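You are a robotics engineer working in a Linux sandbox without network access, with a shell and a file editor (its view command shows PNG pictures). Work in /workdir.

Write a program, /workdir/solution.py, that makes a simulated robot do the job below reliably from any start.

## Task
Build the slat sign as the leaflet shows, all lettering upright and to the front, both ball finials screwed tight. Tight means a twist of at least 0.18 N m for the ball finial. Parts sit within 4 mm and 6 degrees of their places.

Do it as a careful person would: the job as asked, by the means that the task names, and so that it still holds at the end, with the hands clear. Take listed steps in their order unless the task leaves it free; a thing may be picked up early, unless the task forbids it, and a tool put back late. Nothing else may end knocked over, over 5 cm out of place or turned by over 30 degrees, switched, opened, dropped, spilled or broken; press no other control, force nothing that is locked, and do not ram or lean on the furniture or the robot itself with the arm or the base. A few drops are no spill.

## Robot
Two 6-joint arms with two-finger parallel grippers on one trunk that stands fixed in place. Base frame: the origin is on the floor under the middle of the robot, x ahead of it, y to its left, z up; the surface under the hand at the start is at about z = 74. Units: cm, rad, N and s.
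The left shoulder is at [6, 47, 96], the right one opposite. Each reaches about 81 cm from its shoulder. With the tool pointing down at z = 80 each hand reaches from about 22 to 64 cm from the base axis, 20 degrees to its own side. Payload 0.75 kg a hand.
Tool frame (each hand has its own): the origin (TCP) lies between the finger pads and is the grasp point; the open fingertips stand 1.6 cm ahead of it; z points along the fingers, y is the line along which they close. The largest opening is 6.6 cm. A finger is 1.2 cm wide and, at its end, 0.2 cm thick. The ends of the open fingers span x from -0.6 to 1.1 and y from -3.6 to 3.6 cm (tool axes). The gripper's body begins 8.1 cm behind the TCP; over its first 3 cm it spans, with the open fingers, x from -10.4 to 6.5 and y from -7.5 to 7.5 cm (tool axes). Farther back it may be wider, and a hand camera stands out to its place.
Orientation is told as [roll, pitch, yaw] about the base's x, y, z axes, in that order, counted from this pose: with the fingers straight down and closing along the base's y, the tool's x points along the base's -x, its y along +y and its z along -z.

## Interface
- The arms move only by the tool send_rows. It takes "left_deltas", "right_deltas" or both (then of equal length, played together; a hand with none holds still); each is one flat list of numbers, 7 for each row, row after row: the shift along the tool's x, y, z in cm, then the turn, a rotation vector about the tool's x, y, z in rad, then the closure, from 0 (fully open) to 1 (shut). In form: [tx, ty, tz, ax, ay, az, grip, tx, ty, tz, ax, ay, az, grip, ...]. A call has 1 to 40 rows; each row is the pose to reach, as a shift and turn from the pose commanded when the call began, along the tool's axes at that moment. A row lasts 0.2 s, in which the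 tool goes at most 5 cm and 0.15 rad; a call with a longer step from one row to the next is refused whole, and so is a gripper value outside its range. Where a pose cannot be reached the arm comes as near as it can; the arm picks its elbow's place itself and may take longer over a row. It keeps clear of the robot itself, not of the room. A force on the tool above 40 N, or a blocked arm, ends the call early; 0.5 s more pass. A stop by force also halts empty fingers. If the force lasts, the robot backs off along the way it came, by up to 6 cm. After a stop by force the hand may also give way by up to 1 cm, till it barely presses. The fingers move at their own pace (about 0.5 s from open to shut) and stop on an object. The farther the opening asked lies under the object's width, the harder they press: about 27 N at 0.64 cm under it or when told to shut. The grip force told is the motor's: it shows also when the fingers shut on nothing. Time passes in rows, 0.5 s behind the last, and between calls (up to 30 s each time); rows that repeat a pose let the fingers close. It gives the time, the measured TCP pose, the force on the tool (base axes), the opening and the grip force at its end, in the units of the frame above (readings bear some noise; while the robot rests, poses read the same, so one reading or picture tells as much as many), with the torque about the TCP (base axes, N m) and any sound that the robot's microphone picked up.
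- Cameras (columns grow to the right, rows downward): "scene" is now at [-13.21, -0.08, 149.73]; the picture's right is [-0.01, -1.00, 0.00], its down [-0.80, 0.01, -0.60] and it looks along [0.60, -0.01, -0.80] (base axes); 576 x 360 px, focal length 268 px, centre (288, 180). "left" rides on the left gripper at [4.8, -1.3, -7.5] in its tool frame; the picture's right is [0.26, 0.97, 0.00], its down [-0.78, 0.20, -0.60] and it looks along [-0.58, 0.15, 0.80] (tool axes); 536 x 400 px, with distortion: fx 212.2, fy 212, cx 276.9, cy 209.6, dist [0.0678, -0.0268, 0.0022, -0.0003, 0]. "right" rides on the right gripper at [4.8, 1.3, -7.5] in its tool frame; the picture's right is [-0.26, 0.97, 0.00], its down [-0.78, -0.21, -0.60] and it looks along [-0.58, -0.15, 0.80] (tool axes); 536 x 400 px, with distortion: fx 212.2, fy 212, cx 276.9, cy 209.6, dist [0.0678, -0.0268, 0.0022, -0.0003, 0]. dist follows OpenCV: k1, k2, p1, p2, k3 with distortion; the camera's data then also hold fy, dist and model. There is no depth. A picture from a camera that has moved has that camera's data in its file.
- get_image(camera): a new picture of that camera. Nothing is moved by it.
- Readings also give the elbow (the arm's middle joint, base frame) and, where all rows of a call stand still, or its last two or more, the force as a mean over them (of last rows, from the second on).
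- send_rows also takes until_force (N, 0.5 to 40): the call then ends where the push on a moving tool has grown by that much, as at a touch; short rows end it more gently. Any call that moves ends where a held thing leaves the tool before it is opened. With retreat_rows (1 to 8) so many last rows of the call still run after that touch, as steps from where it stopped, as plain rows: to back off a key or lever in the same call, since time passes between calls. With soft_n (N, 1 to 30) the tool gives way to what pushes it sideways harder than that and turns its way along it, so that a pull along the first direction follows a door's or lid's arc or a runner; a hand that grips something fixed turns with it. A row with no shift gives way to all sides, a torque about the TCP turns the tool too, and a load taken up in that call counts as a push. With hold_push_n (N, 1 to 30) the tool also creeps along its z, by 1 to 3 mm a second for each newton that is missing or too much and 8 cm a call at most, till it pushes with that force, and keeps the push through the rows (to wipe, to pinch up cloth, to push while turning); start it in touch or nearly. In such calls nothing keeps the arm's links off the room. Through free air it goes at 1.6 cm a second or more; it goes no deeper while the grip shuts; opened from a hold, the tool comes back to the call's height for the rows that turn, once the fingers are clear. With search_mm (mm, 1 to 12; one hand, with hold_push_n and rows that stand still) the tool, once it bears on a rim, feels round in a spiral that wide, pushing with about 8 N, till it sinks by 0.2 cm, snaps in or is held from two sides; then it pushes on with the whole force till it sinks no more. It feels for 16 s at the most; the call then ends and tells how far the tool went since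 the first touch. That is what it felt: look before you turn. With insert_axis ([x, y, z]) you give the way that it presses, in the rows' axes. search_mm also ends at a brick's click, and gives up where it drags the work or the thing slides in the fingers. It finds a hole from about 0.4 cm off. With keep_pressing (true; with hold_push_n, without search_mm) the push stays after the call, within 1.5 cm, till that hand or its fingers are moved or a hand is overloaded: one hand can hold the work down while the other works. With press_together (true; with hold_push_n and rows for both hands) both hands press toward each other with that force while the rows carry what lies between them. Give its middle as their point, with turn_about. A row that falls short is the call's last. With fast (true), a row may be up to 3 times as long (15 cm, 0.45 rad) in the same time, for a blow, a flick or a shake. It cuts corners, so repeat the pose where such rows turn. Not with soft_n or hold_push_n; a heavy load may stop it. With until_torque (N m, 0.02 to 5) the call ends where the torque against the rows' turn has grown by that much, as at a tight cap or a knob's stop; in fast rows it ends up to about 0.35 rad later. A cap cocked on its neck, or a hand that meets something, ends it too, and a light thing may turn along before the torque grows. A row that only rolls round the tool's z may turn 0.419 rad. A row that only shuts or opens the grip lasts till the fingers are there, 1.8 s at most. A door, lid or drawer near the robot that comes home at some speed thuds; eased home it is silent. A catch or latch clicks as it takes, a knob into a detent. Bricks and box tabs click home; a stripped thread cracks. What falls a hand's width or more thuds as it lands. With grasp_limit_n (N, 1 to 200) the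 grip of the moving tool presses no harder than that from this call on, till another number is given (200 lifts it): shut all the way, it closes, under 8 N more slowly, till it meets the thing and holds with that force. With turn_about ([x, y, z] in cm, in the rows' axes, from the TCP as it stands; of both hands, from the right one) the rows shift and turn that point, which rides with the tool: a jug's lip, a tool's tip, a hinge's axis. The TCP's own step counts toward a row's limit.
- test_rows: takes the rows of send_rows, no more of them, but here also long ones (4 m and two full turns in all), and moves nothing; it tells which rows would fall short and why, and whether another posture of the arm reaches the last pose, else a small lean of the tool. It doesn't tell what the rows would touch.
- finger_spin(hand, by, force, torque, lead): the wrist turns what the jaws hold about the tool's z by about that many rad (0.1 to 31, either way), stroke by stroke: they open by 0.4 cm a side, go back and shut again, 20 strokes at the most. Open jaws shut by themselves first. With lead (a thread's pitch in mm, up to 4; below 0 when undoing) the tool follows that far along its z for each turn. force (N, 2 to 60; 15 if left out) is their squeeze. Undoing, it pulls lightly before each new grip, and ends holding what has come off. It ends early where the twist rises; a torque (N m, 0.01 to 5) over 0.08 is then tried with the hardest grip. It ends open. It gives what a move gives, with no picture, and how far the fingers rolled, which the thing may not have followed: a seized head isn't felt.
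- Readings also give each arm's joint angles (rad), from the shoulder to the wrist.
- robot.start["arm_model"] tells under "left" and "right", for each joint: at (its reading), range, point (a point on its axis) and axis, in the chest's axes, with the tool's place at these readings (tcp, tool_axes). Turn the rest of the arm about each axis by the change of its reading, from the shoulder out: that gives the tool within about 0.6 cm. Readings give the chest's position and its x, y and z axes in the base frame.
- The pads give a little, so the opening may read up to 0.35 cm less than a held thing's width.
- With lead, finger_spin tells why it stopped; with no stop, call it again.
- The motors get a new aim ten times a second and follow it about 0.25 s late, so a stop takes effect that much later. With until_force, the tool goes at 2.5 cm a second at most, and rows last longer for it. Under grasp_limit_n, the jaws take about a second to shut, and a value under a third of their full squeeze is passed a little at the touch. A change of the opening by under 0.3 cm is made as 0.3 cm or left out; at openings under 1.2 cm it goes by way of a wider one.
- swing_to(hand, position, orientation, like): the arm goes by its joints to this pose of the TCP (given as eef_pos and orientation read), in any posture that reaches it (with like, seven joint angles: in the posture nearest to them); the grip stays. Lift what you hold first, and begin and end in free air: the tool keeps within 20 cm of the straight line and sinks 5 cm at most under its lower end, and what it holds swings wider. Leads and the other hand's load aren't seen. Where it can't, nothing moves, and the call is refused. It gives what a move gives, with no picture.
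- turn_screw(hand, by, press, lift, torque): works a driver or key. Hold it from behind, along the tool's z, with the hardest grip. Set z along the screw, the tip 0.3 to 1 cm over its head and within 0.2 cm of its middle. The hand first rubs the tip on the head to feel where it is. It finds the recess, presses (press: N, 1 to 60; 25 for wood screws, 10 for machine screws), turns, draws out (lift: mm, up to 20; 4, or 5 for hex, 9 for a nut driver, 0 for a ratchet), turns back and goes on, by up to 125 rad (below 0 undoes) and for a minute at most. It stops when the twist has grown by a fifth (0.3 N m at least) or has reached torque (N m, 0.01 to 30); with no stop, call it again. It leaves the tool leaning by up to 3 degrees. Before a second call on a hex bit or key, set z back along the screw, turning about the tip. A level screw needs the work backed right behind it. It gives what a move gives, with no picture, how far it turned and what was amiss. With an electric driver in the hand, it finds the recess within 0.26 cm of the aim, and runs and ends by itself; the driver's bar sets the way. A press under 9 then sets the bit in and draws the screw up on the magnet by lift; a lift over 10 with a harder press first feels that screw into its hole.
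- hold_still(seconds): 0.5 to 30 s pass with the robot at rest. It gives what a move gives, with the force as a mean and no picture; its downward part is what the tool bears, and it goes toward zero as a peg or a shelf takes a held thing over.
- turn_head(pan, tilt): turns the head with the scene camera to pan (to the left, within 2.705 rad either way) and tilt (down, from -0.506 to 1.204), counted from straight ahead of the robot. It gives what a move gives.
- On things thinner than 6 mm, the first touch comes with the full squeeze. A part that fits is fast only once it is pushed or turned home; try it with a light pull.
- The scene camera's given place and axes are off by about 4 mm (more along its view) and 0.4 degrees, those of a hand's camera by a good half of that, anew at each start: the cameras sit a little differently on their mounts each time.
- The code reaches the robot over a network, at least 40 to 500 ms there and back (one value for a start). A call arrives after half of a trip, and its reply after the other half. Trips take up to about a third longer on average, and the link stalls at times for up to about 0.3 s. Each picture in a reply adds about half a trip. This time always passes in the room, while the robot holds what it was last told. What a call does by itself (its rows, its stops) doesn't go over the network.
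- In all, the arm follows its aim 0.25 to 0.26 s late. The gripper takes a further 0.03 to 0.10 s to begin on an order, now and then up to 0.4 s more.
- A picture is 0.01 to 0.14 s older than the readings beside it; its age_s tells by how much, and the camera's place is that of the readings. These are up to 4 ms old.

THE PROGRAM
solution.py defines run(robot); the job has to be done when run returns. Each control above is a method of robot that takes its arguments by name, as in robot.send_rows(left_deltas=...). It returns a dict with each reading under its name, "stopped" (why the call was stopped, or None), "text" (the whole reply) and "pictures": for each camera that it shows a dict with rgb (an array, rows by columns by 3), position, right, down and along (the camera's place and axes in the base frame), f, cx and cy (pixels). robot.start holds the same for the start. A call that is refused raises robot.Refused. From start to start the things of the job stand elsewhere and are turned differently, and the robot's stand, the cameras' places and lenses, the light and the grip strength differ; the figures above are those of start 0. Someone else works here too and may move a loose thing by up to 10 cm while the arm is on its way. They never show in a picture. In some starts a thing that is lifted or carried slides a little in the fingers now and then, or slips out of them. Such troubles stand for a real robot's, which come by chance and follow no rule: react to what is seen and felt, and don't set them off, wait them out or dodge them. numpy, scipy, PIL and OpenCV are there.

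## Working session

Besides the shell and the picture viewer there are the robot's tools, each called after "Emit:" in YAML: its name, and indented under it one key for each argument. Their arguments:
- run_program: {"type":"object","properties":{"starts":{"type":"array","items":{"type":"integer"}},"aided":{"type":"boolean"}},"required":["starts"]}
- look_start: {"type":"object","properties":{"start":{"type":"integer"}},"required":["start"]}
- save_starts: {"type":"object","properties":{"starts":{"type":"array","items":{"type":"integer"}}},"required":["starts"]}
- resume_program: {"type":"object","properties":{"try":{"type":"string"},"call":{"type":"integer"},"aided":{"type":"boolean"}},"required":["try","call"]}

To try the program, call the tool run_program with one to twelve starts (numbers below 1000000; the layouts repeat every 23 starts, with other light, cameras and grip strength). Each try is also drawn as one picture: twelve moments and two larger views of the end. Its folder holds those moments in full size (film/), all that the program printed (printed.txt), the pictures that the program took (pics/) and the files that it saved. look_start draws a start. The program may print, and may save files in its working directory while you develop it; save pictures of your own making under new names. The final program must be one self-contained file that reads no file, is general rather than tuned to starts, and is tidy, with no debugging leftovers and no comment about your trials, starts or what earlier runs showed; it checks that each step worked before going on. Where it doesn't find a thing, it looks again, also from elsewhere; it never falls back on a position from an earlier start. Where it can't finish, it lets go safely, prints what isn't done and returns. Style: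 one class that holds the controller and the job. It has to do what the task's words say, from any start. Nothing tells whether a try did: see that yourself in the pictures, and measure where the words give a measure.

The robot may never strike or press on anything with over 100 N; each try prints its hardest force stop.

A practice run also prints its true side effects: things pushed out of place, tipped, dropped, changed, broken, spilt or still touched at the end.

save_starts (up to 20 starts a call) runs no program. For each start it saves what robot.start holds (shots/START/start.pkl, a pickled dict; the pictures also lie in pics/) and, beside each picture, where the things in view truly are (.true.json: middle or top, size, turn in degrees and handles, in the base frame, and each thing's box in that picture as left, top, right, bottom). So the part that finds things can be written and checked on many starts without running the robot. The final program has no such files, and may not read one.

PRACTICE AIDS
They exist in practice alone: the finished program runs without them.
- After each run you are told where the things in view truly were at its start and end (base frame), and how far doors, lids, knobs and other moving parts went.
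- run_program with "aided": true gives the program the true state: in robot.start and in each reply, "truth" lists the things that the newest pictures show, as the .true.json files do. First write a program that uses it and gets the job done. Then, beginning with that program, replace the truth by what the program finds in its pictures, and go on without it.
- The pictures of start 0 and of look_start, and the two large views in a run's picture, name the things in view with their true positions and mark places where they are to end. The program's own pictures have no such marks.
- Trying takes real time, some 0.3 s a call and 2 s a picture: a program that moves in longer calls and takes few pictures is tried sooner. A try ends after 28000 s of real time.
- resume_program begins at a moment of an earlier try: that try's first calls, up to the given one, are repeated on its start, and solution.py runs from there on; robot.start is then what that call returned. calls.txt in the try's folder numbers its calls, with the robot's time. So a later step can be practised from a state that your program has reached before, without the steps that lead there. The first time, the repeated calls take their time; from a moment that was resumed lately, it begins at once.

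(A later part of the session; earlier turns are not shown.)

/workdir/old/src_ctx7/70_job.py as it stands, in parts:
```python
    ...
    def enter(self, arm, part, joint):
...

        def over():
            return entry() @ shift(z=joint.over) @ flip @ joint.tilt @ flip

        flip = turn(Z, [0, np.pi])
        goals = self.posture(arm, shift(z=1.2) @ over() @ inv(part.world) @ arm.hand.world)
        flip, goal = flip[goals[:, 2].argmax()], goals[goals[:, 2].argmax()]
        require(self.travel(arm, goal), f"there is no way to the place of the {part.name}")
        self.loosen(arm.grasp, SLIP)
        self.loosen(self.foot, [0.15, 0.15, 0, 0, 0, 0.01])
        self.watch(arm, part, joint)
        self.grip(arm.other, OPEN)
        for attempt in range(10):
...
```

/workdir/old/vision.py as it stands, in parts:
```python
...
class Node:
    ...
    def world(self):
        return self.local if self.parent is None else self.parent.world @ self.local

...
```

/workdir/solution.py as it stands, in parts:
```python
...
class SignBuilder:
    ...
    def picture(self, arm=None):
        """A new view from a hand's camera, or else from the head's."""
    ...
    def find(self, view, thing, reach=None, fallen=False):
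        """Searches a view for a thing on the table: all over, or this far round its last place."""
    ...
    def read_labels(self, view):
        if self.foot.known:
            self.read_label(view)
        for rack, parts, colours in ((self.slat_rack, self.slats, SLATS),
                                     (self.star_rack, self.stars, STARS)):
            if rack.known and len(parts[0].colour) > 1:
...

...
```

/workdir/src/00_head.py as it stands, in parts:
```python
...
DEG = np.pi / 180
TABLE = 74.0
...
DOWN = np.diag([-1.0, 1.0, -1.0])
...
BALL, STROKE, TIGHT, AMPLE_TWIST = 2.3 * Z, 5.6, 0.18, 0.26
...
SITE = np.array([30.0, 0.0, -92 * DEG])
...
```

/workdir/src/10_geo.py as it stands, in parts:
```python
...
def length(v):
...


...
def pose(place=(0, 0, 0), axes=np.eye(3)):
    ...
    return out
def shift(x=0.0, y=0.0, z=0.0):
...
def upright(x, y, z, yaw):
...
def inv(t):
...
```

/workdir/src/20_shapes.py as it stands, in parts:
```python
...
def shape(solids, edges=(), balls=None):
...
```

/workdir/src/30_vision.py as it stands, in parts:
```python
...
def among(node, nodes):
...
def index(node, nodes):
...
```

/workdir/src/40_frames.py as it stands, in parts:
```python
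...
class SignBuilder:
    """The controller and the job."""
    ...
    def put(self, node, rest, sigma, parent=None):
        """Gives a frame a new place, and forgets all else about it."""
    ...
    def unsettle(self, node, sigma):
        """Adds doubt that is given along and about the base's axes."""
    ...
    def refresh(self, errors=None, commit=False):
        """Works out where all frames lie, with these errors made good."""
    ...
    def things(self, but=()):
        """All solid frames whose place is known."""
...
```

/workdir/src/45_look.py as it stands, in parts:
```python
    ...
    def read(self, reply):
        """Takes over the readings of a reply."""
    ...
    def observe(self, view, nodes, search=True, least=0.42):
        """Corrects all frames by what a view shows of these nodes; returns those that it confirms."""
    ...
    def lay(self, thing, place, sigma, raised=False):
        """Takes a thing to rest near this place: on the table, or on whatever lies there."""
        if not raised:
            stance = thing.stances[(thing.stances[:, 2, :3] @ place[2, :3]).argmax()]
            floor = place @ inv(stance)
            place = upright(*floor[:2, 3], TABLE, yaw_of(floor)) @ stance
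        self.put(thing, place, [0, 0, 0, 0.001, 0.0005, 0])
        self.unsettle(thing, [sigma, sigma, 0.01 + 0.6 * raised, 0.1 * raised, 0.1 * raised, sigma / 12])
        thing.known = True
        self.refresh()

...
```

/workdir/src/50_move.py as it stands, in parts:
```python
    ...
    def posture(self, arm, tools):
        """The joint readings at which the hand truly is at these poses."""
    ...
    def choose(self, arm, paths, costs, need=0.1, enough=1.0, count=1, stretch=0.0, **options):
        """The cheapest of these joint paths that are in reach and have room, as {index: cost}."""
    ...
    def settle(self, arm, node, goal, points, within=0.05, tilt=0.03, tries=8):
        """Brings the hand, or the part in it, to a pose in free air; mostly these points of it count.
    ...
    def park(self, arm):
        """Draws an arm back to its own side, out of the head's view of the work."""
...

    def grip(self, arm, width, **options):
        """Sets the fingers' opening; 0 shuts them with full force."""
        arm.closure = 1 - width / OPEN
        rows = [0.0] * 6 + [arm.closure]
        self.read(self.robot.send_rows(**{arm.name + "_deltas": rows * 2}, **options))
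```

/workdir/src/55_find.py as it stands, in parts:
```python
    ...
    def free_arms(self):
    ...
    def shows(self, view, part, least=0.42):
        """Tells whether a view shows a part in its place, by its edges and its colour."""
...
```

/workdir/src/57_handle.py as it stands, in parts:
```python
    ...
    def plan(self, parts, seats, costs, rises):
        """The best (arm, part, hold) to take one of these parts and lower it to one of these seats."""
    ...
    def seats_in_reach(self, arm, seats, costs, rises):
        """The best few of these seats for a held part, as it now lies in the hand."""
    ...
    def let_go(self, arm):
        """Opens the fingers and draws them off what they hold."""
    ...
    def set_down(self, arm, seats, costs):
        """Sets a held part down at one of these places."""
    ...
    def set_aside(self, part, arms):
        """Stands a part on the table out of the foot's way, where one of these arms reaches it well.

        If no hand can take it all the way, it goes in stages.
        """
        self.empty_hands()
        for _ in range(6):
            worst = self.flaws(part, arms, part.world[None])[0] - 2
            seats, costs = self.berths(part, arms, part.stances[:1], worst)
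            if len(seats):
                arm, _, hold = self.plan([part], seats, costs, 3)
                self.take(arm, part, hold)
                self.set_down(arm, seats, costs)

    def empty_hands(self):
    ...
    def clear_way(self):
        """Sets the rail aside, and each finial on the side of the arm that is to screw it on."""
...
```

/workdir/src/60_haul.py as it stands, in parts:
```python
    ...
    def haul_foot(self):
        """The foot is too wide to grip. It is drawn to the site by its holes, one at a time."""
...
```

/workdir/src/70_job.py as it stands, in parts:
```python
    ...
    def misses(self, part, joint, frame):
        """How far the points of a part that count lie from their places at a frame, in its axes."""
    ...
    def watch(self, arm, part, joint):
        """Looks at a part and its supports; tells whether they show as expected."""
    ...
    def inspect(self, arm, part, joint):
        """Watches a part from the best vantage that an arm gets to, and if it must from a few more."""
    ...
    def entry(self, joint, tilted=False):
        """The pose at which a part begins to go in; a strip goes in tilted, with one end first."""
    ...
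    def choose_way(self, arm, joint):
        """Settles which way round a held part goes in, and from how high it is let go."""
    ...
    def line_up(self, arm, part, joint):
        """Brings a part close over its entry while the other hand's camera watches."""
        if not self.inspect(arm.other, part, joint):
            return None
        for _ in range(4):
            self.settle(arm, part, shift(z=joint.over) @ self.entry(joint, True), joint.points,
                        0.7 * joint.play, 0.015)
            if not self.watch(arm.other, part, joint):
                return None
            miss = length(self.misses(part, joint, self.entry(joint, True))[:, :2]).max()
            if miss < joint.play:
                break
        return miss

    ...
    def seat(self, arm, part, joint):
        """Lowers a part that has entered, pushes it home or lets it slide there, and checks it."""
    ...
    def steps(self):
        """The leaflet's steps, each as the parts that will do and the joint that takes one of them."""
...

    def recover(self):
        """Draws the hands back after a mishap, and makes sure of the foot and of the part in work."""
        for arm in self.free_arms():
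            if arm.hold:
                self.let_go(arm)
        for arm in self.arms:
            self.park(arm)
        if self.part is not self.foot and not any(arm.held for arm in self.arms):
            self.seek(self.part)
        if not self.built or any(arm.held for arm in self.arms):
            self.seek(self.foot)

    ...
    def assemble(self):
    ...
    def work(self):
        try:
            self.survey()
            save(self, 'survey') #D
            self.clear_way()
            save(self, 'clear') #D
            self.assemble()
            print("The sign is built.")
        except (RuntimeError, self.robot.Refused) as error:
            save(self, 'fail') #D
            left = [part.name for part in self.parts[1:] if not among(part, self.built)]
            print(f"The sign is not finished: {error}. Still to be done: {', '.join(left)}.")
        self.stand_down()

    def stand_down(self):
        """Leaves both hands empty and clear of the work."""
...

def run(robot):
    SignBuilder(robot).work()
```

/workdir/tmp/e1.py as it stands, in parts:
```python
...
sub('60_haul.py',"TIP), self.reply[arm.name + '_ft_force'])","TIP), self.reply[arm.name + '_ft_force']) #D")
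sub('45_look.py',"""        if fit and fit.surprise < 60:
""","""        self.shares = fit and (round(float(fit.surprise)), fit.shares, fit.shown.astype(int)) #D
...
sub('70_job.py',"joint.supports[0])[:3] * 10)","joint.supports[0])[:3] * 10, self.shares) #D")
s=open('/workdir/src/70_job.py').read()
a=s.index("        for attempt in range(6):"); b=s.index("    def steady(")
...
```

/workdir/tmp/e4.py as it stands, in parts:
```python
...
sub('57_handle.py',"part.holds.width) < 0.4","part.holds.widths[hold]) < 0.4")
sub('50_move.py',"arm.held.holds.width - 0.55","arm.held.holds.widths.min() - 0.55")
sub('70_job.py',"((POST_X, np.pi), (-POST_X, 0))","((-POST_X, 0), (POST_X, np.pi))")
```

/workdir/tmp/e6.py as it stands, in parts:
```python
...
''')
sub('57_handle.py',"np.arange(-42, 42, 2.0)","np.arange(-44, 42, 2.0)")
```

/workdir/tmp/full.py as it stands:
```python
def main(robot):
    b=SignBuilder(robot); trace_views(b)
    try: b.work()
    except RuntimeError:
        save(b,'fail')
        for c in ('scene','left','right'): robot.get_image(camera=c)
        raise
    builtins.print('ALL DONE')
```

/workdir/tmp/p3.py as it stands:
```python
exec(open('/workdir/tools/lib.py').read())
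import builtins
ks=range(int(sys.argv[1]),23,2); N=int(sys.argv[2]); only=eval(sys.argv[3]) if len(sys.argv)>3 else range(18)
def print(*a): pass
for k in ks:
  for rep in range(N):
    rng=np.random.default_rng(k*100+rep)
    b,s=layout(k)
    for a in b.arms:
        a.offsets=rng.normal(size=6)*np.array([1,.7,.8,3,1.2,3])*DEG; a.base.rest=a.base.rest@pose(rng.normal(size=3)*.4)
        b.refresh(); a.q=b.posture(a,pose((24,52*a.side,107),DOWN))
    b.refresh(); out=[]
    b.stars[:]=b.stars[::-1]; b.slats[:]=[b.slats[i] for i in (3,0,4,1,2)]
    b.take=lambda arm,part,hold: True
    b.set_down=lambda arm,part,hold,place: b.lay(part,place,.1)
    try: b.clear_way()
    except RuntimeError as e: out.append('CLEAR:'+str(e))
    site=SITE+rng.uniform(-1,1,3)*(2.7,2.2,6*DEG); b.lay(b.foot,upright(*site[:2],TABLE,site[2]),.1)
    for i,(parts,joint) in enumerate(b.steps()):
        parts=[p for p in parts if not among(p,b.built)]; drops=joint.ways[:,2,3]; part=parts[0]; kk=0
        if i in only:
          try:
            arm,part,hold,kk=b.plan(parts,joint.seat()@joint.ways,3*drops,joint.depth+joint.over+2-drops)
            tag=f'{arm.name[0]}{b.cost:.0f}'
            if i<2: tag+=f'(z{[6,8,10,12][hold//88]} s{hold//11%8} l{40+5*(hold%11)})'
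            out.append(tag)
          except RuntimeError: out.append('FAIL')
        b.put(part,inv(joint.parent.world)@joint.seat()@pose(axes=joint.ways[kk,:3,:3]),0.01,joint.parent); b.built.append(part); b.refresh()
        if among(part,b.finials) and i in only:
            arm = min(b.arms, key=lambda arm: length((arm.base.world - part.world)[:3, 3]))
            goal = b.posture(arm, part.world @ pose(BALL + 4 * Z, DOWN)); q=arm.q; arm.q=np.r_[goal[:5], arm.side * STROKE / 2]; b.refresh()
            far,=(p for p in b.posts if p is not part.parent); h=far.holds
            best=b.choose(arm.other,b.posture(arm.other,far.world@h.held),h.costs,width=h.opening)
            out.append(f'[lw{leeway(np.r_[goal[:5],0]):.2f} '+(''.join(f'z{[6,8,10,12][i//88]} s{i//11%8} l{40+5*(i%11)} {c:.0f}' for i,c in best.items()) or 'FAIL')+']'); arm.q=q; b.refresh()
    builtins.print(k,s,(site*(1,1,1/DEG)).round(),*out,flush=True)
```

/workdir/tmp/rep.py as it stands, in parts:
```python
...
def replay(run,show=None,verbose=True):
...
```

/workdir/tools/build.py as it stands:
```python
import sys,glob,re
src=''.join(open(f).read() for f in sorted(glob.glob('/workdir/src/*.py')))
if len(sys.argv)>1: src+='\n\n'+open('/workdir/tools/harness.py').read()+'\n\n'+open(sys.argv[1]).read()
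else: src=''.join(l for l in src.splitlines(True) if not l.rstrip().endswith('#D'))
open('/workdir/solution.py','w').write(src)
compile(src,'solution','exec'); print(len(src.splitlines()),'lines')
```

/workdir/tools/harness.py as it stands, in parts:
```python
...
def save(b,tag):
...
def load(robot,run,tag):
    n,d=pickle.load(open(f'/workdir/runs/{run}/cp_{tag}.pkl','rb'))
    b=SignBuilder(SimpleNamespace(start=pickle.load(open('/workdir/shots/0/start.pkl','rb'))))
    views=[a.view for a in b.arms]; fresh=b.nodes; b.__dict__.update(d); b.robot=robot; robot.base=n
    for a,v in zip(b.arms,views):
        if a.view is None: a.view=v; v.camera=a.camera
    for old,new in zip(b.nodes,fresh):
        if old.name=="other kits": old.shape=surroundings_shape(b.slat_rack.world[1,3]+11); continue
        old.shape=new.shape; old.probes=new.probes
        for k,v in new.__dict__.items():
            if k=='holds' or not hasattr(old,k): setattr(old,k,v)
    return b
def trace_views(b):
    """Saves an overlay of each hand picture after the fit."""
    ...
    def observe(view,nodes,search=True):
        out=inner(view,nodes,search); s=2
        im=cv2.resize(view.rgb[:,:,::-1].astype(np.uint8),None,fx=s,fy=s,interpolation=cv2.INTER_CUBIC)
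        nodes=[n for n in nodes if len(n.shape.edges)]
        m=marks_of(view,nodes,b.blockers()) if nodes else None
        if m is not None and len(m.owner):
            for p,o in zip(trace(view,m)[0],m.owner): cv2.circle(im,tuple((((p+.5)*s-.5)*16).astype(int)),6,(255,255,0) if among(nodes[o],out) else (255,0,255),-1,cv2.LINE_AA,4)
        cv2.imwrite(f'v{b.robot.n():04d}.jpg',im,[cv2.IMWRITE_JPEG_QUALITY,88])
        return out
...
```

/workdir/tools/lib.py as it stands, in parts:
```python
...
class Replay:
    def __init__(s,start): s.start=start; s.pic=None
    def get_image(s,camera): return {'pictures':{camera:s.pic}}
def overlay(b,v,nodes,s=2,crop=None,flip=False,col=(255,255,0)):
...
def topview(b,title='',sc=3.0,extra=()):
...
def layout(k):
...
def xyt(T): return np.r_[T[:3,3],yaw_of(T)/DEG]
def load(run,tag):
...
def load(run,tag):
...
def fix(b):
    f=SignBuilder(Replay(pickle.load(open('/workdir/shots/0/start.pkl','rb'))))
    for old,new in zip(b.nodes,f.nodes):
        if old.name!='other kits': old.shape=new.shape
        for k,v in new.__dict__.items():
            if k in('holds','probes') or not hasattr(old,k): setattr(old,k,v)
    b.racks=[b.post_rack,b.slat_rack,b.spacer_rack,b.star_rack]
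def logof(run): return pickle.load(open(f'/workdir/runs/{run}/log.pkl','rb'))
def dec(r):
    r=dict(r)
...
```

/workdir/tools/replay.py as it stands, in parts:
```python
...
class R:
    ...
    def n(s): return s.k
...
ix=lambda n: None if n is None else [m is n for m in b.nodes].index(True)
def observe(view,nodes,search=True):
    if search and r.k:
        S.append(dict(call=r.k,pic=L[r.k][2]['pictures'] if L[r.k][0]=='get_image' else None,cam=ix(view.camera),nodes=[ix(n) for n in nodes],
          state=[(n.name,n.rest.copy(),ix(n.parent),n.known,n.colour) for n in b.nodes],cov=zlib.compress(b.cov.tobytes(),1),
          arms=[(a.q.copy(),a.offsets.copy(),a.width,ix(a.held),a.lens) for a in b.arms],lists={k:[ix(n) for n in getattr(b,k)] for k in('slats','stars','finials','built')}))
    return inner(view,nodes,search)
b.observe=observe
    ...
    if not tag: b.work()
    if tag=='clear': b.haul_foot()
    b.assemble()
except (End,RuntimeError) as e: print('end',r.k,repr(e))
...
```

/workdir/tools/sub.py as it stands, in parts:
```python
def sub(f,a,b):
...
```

```bash
cd /workdir && python - <<'E'
import sys; sys.path.insert(0,'tools')
from sub import sub
sub('70_job.py','''        if not self.inspect(arm.other, part, joint):
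            return None
        for _ in range(4):
            self.settle(arm, part, shift(z=joint.over) @ self.entry(joint, True), joint.points,
                        0.7 * joint.play, 0.015)
            if not self.watch(arm.other, part, joint):
                return None
            miss = length(self.misses(part, joint, self.entry(joint, True))[:, :2]).max()
''','''        def over():
            return shift(z=joint.over) @ self.entry(joint, True)

        if not self.inspect(arm.other, part, joint):
            return None
        for _ in range(4):
            self.settle(arm, part, over(), joint.points, 0.7 * joint.play, 0.015)
            if not self.watch(arm.other, part, joint):
                return None
            miss = length(self.misses(part, joint, over())[:, :2]).max()
''')
sub('70_job.py','''"""Brings a part close over its entry while the other hand's camera watches."""''','''"""Brings a part over its entry while the other hand watches; returns its miss, if it shows."""''')
sub('57_handle.py','''            if len(seats):
                arm, _, hold = self.plan([part], seats, costs, 3)
                self.take(arm, part, hold)
                self.set_down(arm, seats, costs)
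''','''            if not len(seats):
                return
            arm, _, hold = self.plan([part], seats, costs, 3)
            self.take(arm, part, hold)
            self.set_down(arm, seats, costs)
''')
sub('50_move.py','def grip(self, arm, width, **options):','def grip(self, arm, width):')
sub('50_move.py','rows * 2}, **options))','rows * 2}))')
sub('45_look.py','''        self.unsettle(thing, [sigma, sigma, 0.01 + 0.6 * raised, 0.1 * raised, 0.1 * raised, sigma / 12])
''','''        spin = 0 if among(thing, self.finials) and place[2, 2] > 0.99 else sigma / 12
        self.unsettle(thing, [sigma, sigma, 0.01 + 0.6 * raised, 0.1 * raised, 0.1 * raised, spin])
''')
sub('70_job.py','''    def recover(self):
        """Draws the hands back after a mishap, and makes sure of the foot and of the part in work."""
        for arm in self.free_arms():
            if arm.hold:
                self.let_go(arm)
        for arm in self.arms:
            self.park(arm)
''','''    def draw_back(self):
        for arm in self.free_arms():
            if arm.hold:
                self.let_go(arm)
        for arm in self.arms + self.arms[:1]:
            self.park(arm)

    def recover(self):
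        """Draws the hands back after a mishap, and makes sure of the foot and of the part in work."""
        self.draw_back()
''')
s=open('src/70_job.py').read()
a=s.index('        self.stand_down()'); b=s.index('\n\ndef run(')
s=s[:a]+'''        for step in (self.empty_hands, self.draw_back):
            try:
                step()
            except (RuntimeError, self.robot.Refused) as error:
                print(f"On leaving the work: {error}.")
'''+s[b:]
open('src/70_job.py','w').write(s)

s=open('tools/harness.py').read()
s=s.replace("if k=='holds' or not hasattr(old,k): setattr(old,k,v)\n","if k in('holds','stances') or not hasattr(old,k): setattr(old,k,v)\n    b.racks=[b.post_rack,b.slat_rack,b.spacer_rack,b.star_rack]\n    if 'part' not in d: b.part=b.foot\n    for a in b.arms: a.hold=getattr(a,'hold',None)\n")
s=s.replace("def observe(view,nodes,search=True):\n        out=inner(view,nodes,search); s=2","def observe(view,nodes,search=True,**kw):\n        out=inner(view,nodes,search,**kw); s=2")
s=s.replace("nodes=[n for n in nodes if len(n.shape.edges)]\n        m=","nodes=[n for n in nodes if len(n.shape.edges) and among(n,b.things())]\n        m=")
open('tools/harness.py','w').write(s)
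s=open('tools/lib.py').read()
s=s.replace("if k in('holds','probes') or","if k in('holds','probes','stances') or").replace("    b.racks=[b.post_rack,b.slat_rack,b.spacer_rack,b.star_rack]\n","    b.racks=[b.post_rack,b.slat_rack,b.spacer_rack,b.star_rack]\n    for a in b.arms: a.hold=getattr(a,'hold',None)\n")
s+="\ndef save(*a): pass\n"
s=s.replace("def __init__(s,start): s.start=start; s.pic=None","Refused=KeyError\n    def n(s): return 0\n    def __init__(s,start): s.start=start; s.pic=None")
open('tools/lib.py','w').write(s)
s=open('tools/replay.py').read()
s=s.replace("def observe(view,nodes,search=True):","def observe(view,nodes,search=True,**kw):").replace("return inner(view,nodes,search)","return inner(view,nodes,search,**kw)").replace("    if tag=='clear': b.haul_foot()\n    b.assemble()","    else: b.assemble()")
open('tools/replay.py','w').write(s)
open('tmp/full.py','w').write('''def main(robot):
    b=SignBuilder(robot); trace_views(b); b.work()
    builtins.print('built',len(b.built))
''')
open('tmp/p3.py','w').write('''exec(open('/workdir/tools/lib.py').read())
import builtins
ks=range(int(sys.argv[1]),23,2); N=int(sys.argv[2]); only=eval(sys.argv[3]) if len(sys.argv)>3 else range(18)
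def print(*a): pass
for k in ks:
  for rep in range(N):
    rng=np.random.default_rng(k*100+rep); t0=time.process_time()
    b,s=layout(k)
    for a in b.arms:
        a.offsets=rng.normal(size=6)*np.array([1,.7,.8,3,1.2,3])*DEG; a.base.rest=a.base.rest@pose(rng.normal(size=3)*.4)
        b.refresh(); a.q=b.posture(a,pose((24,52*a.side,107),DOWN))
    b.refresh(); out=[]
    b.stars[:]=b.stars[::-1]; b.slats[:]=[b.slats[i] for i in (3,0,4,1,2)]
    def take(arm,part,hold):
        arm.q=b.posture(arm,part.world@hold.taken[2]); b.put(arm.grasp,np.eye(4),0,arm.hand); b.put(part,inv(hold.held[2]),0,arm.grasp); arm.held,arm.hold=part,hold; b.refresh()
    def down(arm,seats,costs):
        k=b.seats_in_reach(arm,seats,costs,3)[0]; b.lay(arm.held,seats[k],.1); arm.held=arm.hold=None; arm.q=b.posture(arm,pose((24,52*arm.side,107),DOWN)); b.refresh(); out.append('m')
    b.take=take; b.set_down=down; b.persist=lambda f,*a:f(*a)
    try: b.clear_way()
    except RuntimeError as e: out.append('CLEAR:'+str(e))
    site=SITE+rng.uniform(-1,1,3)*(2.7,2.2,6*DEG); b.lay(b.foot,upright(*site[:2],TABLE,site[2]),.1)
    for i,(parts,joint) in enumerate(b.steps()):
        parts=[p for p in parts if not among(p,b.built)]; drops=joint.ways[:,2,3]; part=parts[0]; joint.way=np.eye(4)
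        if i in only:
          try:
            arm,part,hold=b.plan(parts,joint.seat()@joint.ways,3*drops,joint.rise-drops)
            out.append(f'{arm.name[0]}{b.cost:.0f}')
            take(arm,part,hold); b.empty_hands=lambda:None; b.choose_way(arm,joint); arm.held=arm.hold=None; arm.q=b.posture(arm,pose((24,52*arm.side,107),DOWN))
          except RuntimeError as e: out.append('FAIL'+str(e)[:8])
        b.put(part,inv(joint.parent.world)@joint.seat()@joint.way,0.01,joint.parent); b.built.append(part); b.refresh()
        if among(part,b.finials) and i in only:
            arm = min(b.arms, key=lambda arm: length((arm.base.world - part.world)[:3, 3]))
            goal = b.posture(arm, part.world @ pose(BALL + 4 * Z, DOWN)); q=arm.q; arm.q=np.r_[goal[:5], arm.side * STROKE / 2]; b.refresh()
            far,=(p for p in b.posts if p is not part.parent); h,=far.holds
            best=b.choose(arm.other,b.posture(arm.other,far.world@h.held),h.cost,width=h.opening[0])
            out.append('['+(''.join(f'{c:.0f}' for i,c in best.items()) or 'FAIL')+']'); arm.q=q; b.refresh()
    builtins.print(k,s,(site*(1,1,1/DEG)).round(),*out,round(time.process_time()-t0),flush=True)
''')
E
export OMP_NUM_THREADS=1 OPENBLAS_NUM_THREADS=1; (python tmp/p3.py 0 1 > tmp/o0.txt 2>&1 &  python tmp/p3.py 1 1 > tmp/o1.txt 2>&1; wait); cat tmp/o0.txt tmp/o1.txt
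```

```text
0 24 [ 29.  -0. -98.] m m m l3 l18 r30 l22 r18 l11 r7 l3 r1 l1 r1 l1 r0 l0 [3] r0 [3] r7 r8 r12 12
2 26 [ 30.   1. -98.] m m m l3 l3 r30 l22 r18 l11 r7 l3 r1 l1 r1 l1 r0 l0 [3] r0 [3] r6 r1 r0 13
4 28 [ 32.  -2. -87.] m m m l3 l10 r30 l22 r18 l11 r7 l4 r1 l1 r1 l1 r0 l0 [3] r0 [3] r6 r9 r18 20
6 30 [ 31.   2. -86.] m m m l3 l11 r30 l33 r18 l11 r7 l19 r1 l1 r1 l1 r0 l0 [3] r0 [3] r2 r2 r3 13
8 32 [ 30.  -2. -96.] m m m l5 l6 r30 l28 r18 l11 r7 l21 r1 l1 r1 l1 r0 l0 [3] r0 [3] r1 r0 r1 16
10 34 [ 31.   2. -86.] m m m l3 l17 r30 l22 r18 l16 r7 l4 r2 l1 r1 l1 l0 l0 [3] r0 [3] r6 r3 r3 14
12 36 [ 29.  -2. -97.] m m m l3 l3 r30 l22 r18 l11 r7 l7 r1 l1 r1 l1 r1 l0 [3] r0 [3] r5 r7 r11 15
14 38 [ 29.   2. -93.] m m m l3 l3 r30 l22 r18 l11 r7 l3 r2 l1 r1 l1 l0 l0 [3] r0 [3] r3 r4 r6 12
16 40 [ 32.   0. -95.] m m m l3 l3 r30 l22 r18 l11 r7 l4 r2 l1 r1 l1 r0 l0 [3] r0 [3] r1 r1 r0 13
18 42 [ 30.  -0. -92.] m m m l3 l12 r30 l22 r18 l29 r7 l3 r1 l2 r1 l2 r0 l0 [3] r0 [3] r2 r4 r7 14
20 44 [ 28.   1. -92.] m m m l3 l3 r30 l22 r18 l11 r7 l3 r1 l1 r1 l1 l0 l0 [3] r0 [3] r1 r0 r2 16
22 46 [ 29.  -1. -88.] m m m l3 l13 r30 l22 r18 l11 r7 l3 r1 l1 r1 l1 r1 l0 [3] r0 [3] r7 r5 r5 16
1 25 [ 31.  -0. -86.] m m m l3 l17 r30 l22 r18 l11 r7 l5 r1 l1 r1 l1 r0 l0 [3] r0 [3] r1 r2 r7 14
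3 27 [ 30.   1. -90.] m m m l3 l10 r30 l22 r18 l11 r7 l11 r1 l1 r1 l1 l0 l1 [3] r0 [3] r1 r0 r2 12
5 29 [ 29.   0. -94.] m m m l3 l19 r30 l22 r18 l16 r7 l3 r1 l1 r1 l1 r0 l0 [3] r0 [3] r4 r2 r4 14
7 31 [ 28.  -0. -93.] CLEAR:no hand can take the cross rail to its place l3 l9 r30 l22 r18 l11 r7 l9 r1 l1 r1 l1 FAILno hand  r2 [3] r0 [3] r1 r0 r0 11
9 33 [ 28.   1. -90.] m m m l3 l17 r30 l22 r18 l11 r7 l5 r1 l1 r1 l1 r0 l0 [3] r0 [3] r4 r5 r8 16
11 35 [ 31.  -2. -93.] m m m l3 l3 r30 l22 r18 l11 r7 l3 r1 l1 r1 l1 l0 l0 [3] r0 [3] r1 r0 r1 16
13 37 [ 30.   0. -94.] m m m l3 l3 r30 l22 r18 l11 r7 l3 r1 l1 r1 l1 r0 l0 [3] r0 [3] r3 r5 r9 15
15 39 [ 28.  -1. -88.] m m m l3 l17 r30 l22 r18 l11 r7 l9 r1 l1 r1 l1 r0 l0 [3] r0 [3] r3 r4 r6 19
17 41 [ 31.   0. -98.] m m m l3 l5 r30 l22 r18 l11 r7 l7 r1 l1 r1 l1 r0 l0 [3] r0 [3] r1 r1 r4 13
19 43 [ 31.   0. -93.] m m m l3 l20 r30 l22 r18 l11 r7 l7 r1 l1 r1 l1 r0 l0 [3] r0 [3] r1 r1 r4 13
21 45 [ 28.  -0. -86.] m m m l3 l5 r30 l22 r18 l11 r7 l3 r1 l1 r1 l1 l0 l0 [3] r0 [3] r2 r5 r10 16
```

```bash
cd /workdir && cat > tmp/f3.py <<'E'
exec(open('/workdir/tools/lib.py').read())
for k in range(23):
    b,s=layout(k); r=b.rail
    print(s,xyt(r.world).round(),[round(float(length((r.world-a.base.world)[:2,3]))) for a in b.arms],'fin',[xyt(f.world)[:2].round() for f in b.finials],'foot',xyt(b.foot.world).round())
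b,s=layout(7); cv2.imwrite('tmp/m.png',topview(b,sc=6))
E
python tmp/f3.py
```

```text
24 [ 25. -19.  74. -78.] [68, 34] fin [array([ 46., -20.]), array([36., -9.])] foot [62. -6. 74. 67.]
25 [ 29.  -7.  74. -96.] [59, 46] fin [array([ 42., -14.]), array([39., -1.])] foot [  58.   -3.   74. -160.]
26 [ 32.   5.  74. -89.] [49, 58] fin [array([41., 14.]), array([41.,  4.])] foot [ 53.   5.  74. -92.]
27 [ 32.  19.  74. -77.] [38, 71] fin [array([42., -1.]), array([ 41., -12.])] foot [  58.   -9.   74. -179.]
28 [ 32.  -4.  74. -91.] [57, 50] fin [array([39.,  6.]), array([45.,  6.])] foot [  59.    3.   74. -116.]
29 [ 43. -23.  74. -14.] [80, 44] fin [array([39., -5.]), array([51., -0.])] foot [ 63. -13.  74.  85.]
30 [ 29. -13.  74. -55.] [64, 41] fin [array([ 41., -10.]), array([ 39., -19.])] foot [ 57. -13.  74. -39.]
31 [  0.   0.   0. -90.] [47, 47] fin [array([ 39., -22.]), array([ 46., -13.])] foot [  60.  -10.   74. -103.]
32 [ 48.  -5.  74. -87.] [67, 59] fin [array([40., -5.]), array([ 38., -14.])] foot [ 59.  -6.  74. -83.]
33 [ 30. -10.  74. -81.] [62, 44] fin [array([46.,  1.]), array([ 40., -12.])] foot [ 58.  -6.  74. -94.]
34 [ 26.   8.  74. -71.] [44, 58] fin [array([43., -9.]), array([49., -6.])] foot [ 59. -13.  74. -85.]
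35 [ 48.   2.  74. -92.] [62, 65] fin [array([39., -7.]), array([40., -2.])] foot [ 60.   5.  74. -81.]
36 [ 57. -10.  74. -91.] [76, 63] fin [array([48., -8.]), array([41., -1.])] foot [  27.    4.   74. -104.]
37 [ 26.   0.  74. -84.] [51, 52] fin [array([36.,  2.]), array([43.,  6.])] foot [  54.    2.   74. -100.]
38 [34.  6. 74. -6.] [50, 60] fin [array([ 43., -15.]), array([45., -9.])] foot [  57.   -6.   74. -102.]
39 [ 31.  -8.  74. -80.] [60, 46] fin [array([39., -8.]), array([ 46., -13.])] foot [ 59.  -5.  74. -93.]
40 [ 47.  -5.  74. -95.] [66, 58] fin [array([ 41., -17.]), array([42., -6.])] foot [  61.   -7.   74. -111.]
41 [ 47.  -3.  74. -92.] [65, 60] fin [array([55.,  1.]), array([38., -6.])] foot [31. 13. 74. 90.]
42 [  35.  -19.   74. -170.] [72, 40] fin [array([55., 10.]), array([ 41., -12.])] foot [  61.   -8.   74. -114.]
43 [  29.   -3.   74. -123.] [55, 50] fin [array([43., -1.]), array([ 41., -10.])] foot [  58.   -7.   74. -101.]
44 [ 49.   3.  74. -91.] [62, 66] fin [array([41.,  8.]), array([38.,  3.])] foot [60.  4. 74. 75.]
45 [ 37.   5.  74. -95.] [52, 61] fin [array([47.,  5.]), array([47., -5.])] foot [ 56.   3.  74. -94.]
46 [ 51.  -7.  74. -98.] [70, 61] fin [array([ 41., -15.]), array([42., -5.])] foot [ 64.  -7.  74. -76.]
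```

```bash
cd /workdir && cat > tmp/f1.py <<'E'
exec(open('/workdir/tools/lib.py').read())
import builtins
def print(*a): pass
for s in eval(sys.argv[1]):
    L=logof(f'040_start{s}'); R=Replay(L[0][2]); b=SignBuilder(R); t=time.process_time()
    b.read(L[3][2]); R.pic=dec(L[4][2])['pictures']['scene']; v=b.picture(); del L
    things=[b.spacer_rack,b.slat_rack,b.foot,b.post_rack,b.star_rack,b.leaflet,b.rail,*b.finials]
    for th in things: b.find(v,th)
    b.read_labels(v); o=load(f'040_start{s}','survey'); out=[]
    for th in things:
        ref=o.nodes[index(th,b.nodes)]
        out.append('%.1f'%min(length((th.world-r.world)[:2,3]) for r in ([ref] if th.name!='finial' else o.finials)) if th.known else '--')
    builtins.print(s,*out,[round(p.rest[1,3]) for p in b.slats],[round(p.rest[0,3]) for p in b.stars],round(time.process_time()-t))
E
export OMP_NUM_THREADS=1 OPENBLAS_NUM_THREADS=1; (python tmp/f1.py "(1,2,5,6,7,8)" > tmp/o0.txt 2>&1 &  python tmp/f1.py "(9,11,12,13,14,15)" > tmp/o1.txt 2>&1; wait); cat tmp/o0.txt tmp/o1.txt; python tools/build.py tmp/full.py; python -m pyflakes solution.py 2>/dev/null | head
```

```text
1 17.6 10.2 11.4 10.1 8.6 5.6 31.3 14.8 4.1 [4, -8, 8, -4, 0] [0, 7, -7] 3
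2 0.2 0.1 0.1 0.2 0.2 0.1 0.1 0.1 -- [4, -8, 8, -4, 0] [0, 7, -7] 3
5 0.2 4.0 0.2 0.2 0.2 0.2 0.2 0.3 -- [4, -8, 8, -4, 0] [0, 7, -7] 3
6 0.3 0.4 0.5 0.3 0.5 0.4 0.3 0.3 1.0 [4, -8, 8, -4, 0] [0, 7, -7] 3
7 0.5 0.3 0.5 0.2 0.7 0.5 0.4 0.9 0.4 [4, -8, 8, -4, 0] [0, 7, -7] 3
8 1.1 1.1 1.0 0.9 1.3 1.1 1.0 1.3 1.6 [4, -8, 8, -4, 0] [0, 7, -7] 3
9 0.2 0.3 0.2 0.3 0.2 0.1 0.2 0.4 -- [4, -8, 8, -4, 0] [0, 7, -7] 3
11 1.4 1.0 1.2 1.1 1.5 1.4 0.9 1.1 1.6 [4, -8, 8, -4, 0] [0, 7, -7] 3
12 0.1 3.5 0.2 0.5 0.2 0.1 0.1 0.5 0.5 [4, -8, 8, -4, 0] [0, 7, -7] 3
13 0.8 0.7 0.5 0.9 1.0 1.0 0.8 0.7 1.2 [4, -8, 8, -4, 0] [0, 7, -7] 3
14 0.2 3.9 0.2 0.2 0.2 0.3 0.2 0.2 0.5 [4, -8, 8, -4, 0] [0, 7, -7] 3
15 0.1 0.2 0.2 0.2 0.1 0.2 0.2 0.2 0.2 [4, -8, 8, -4, 0] [0, 7, -7] 3
2180 lines
```

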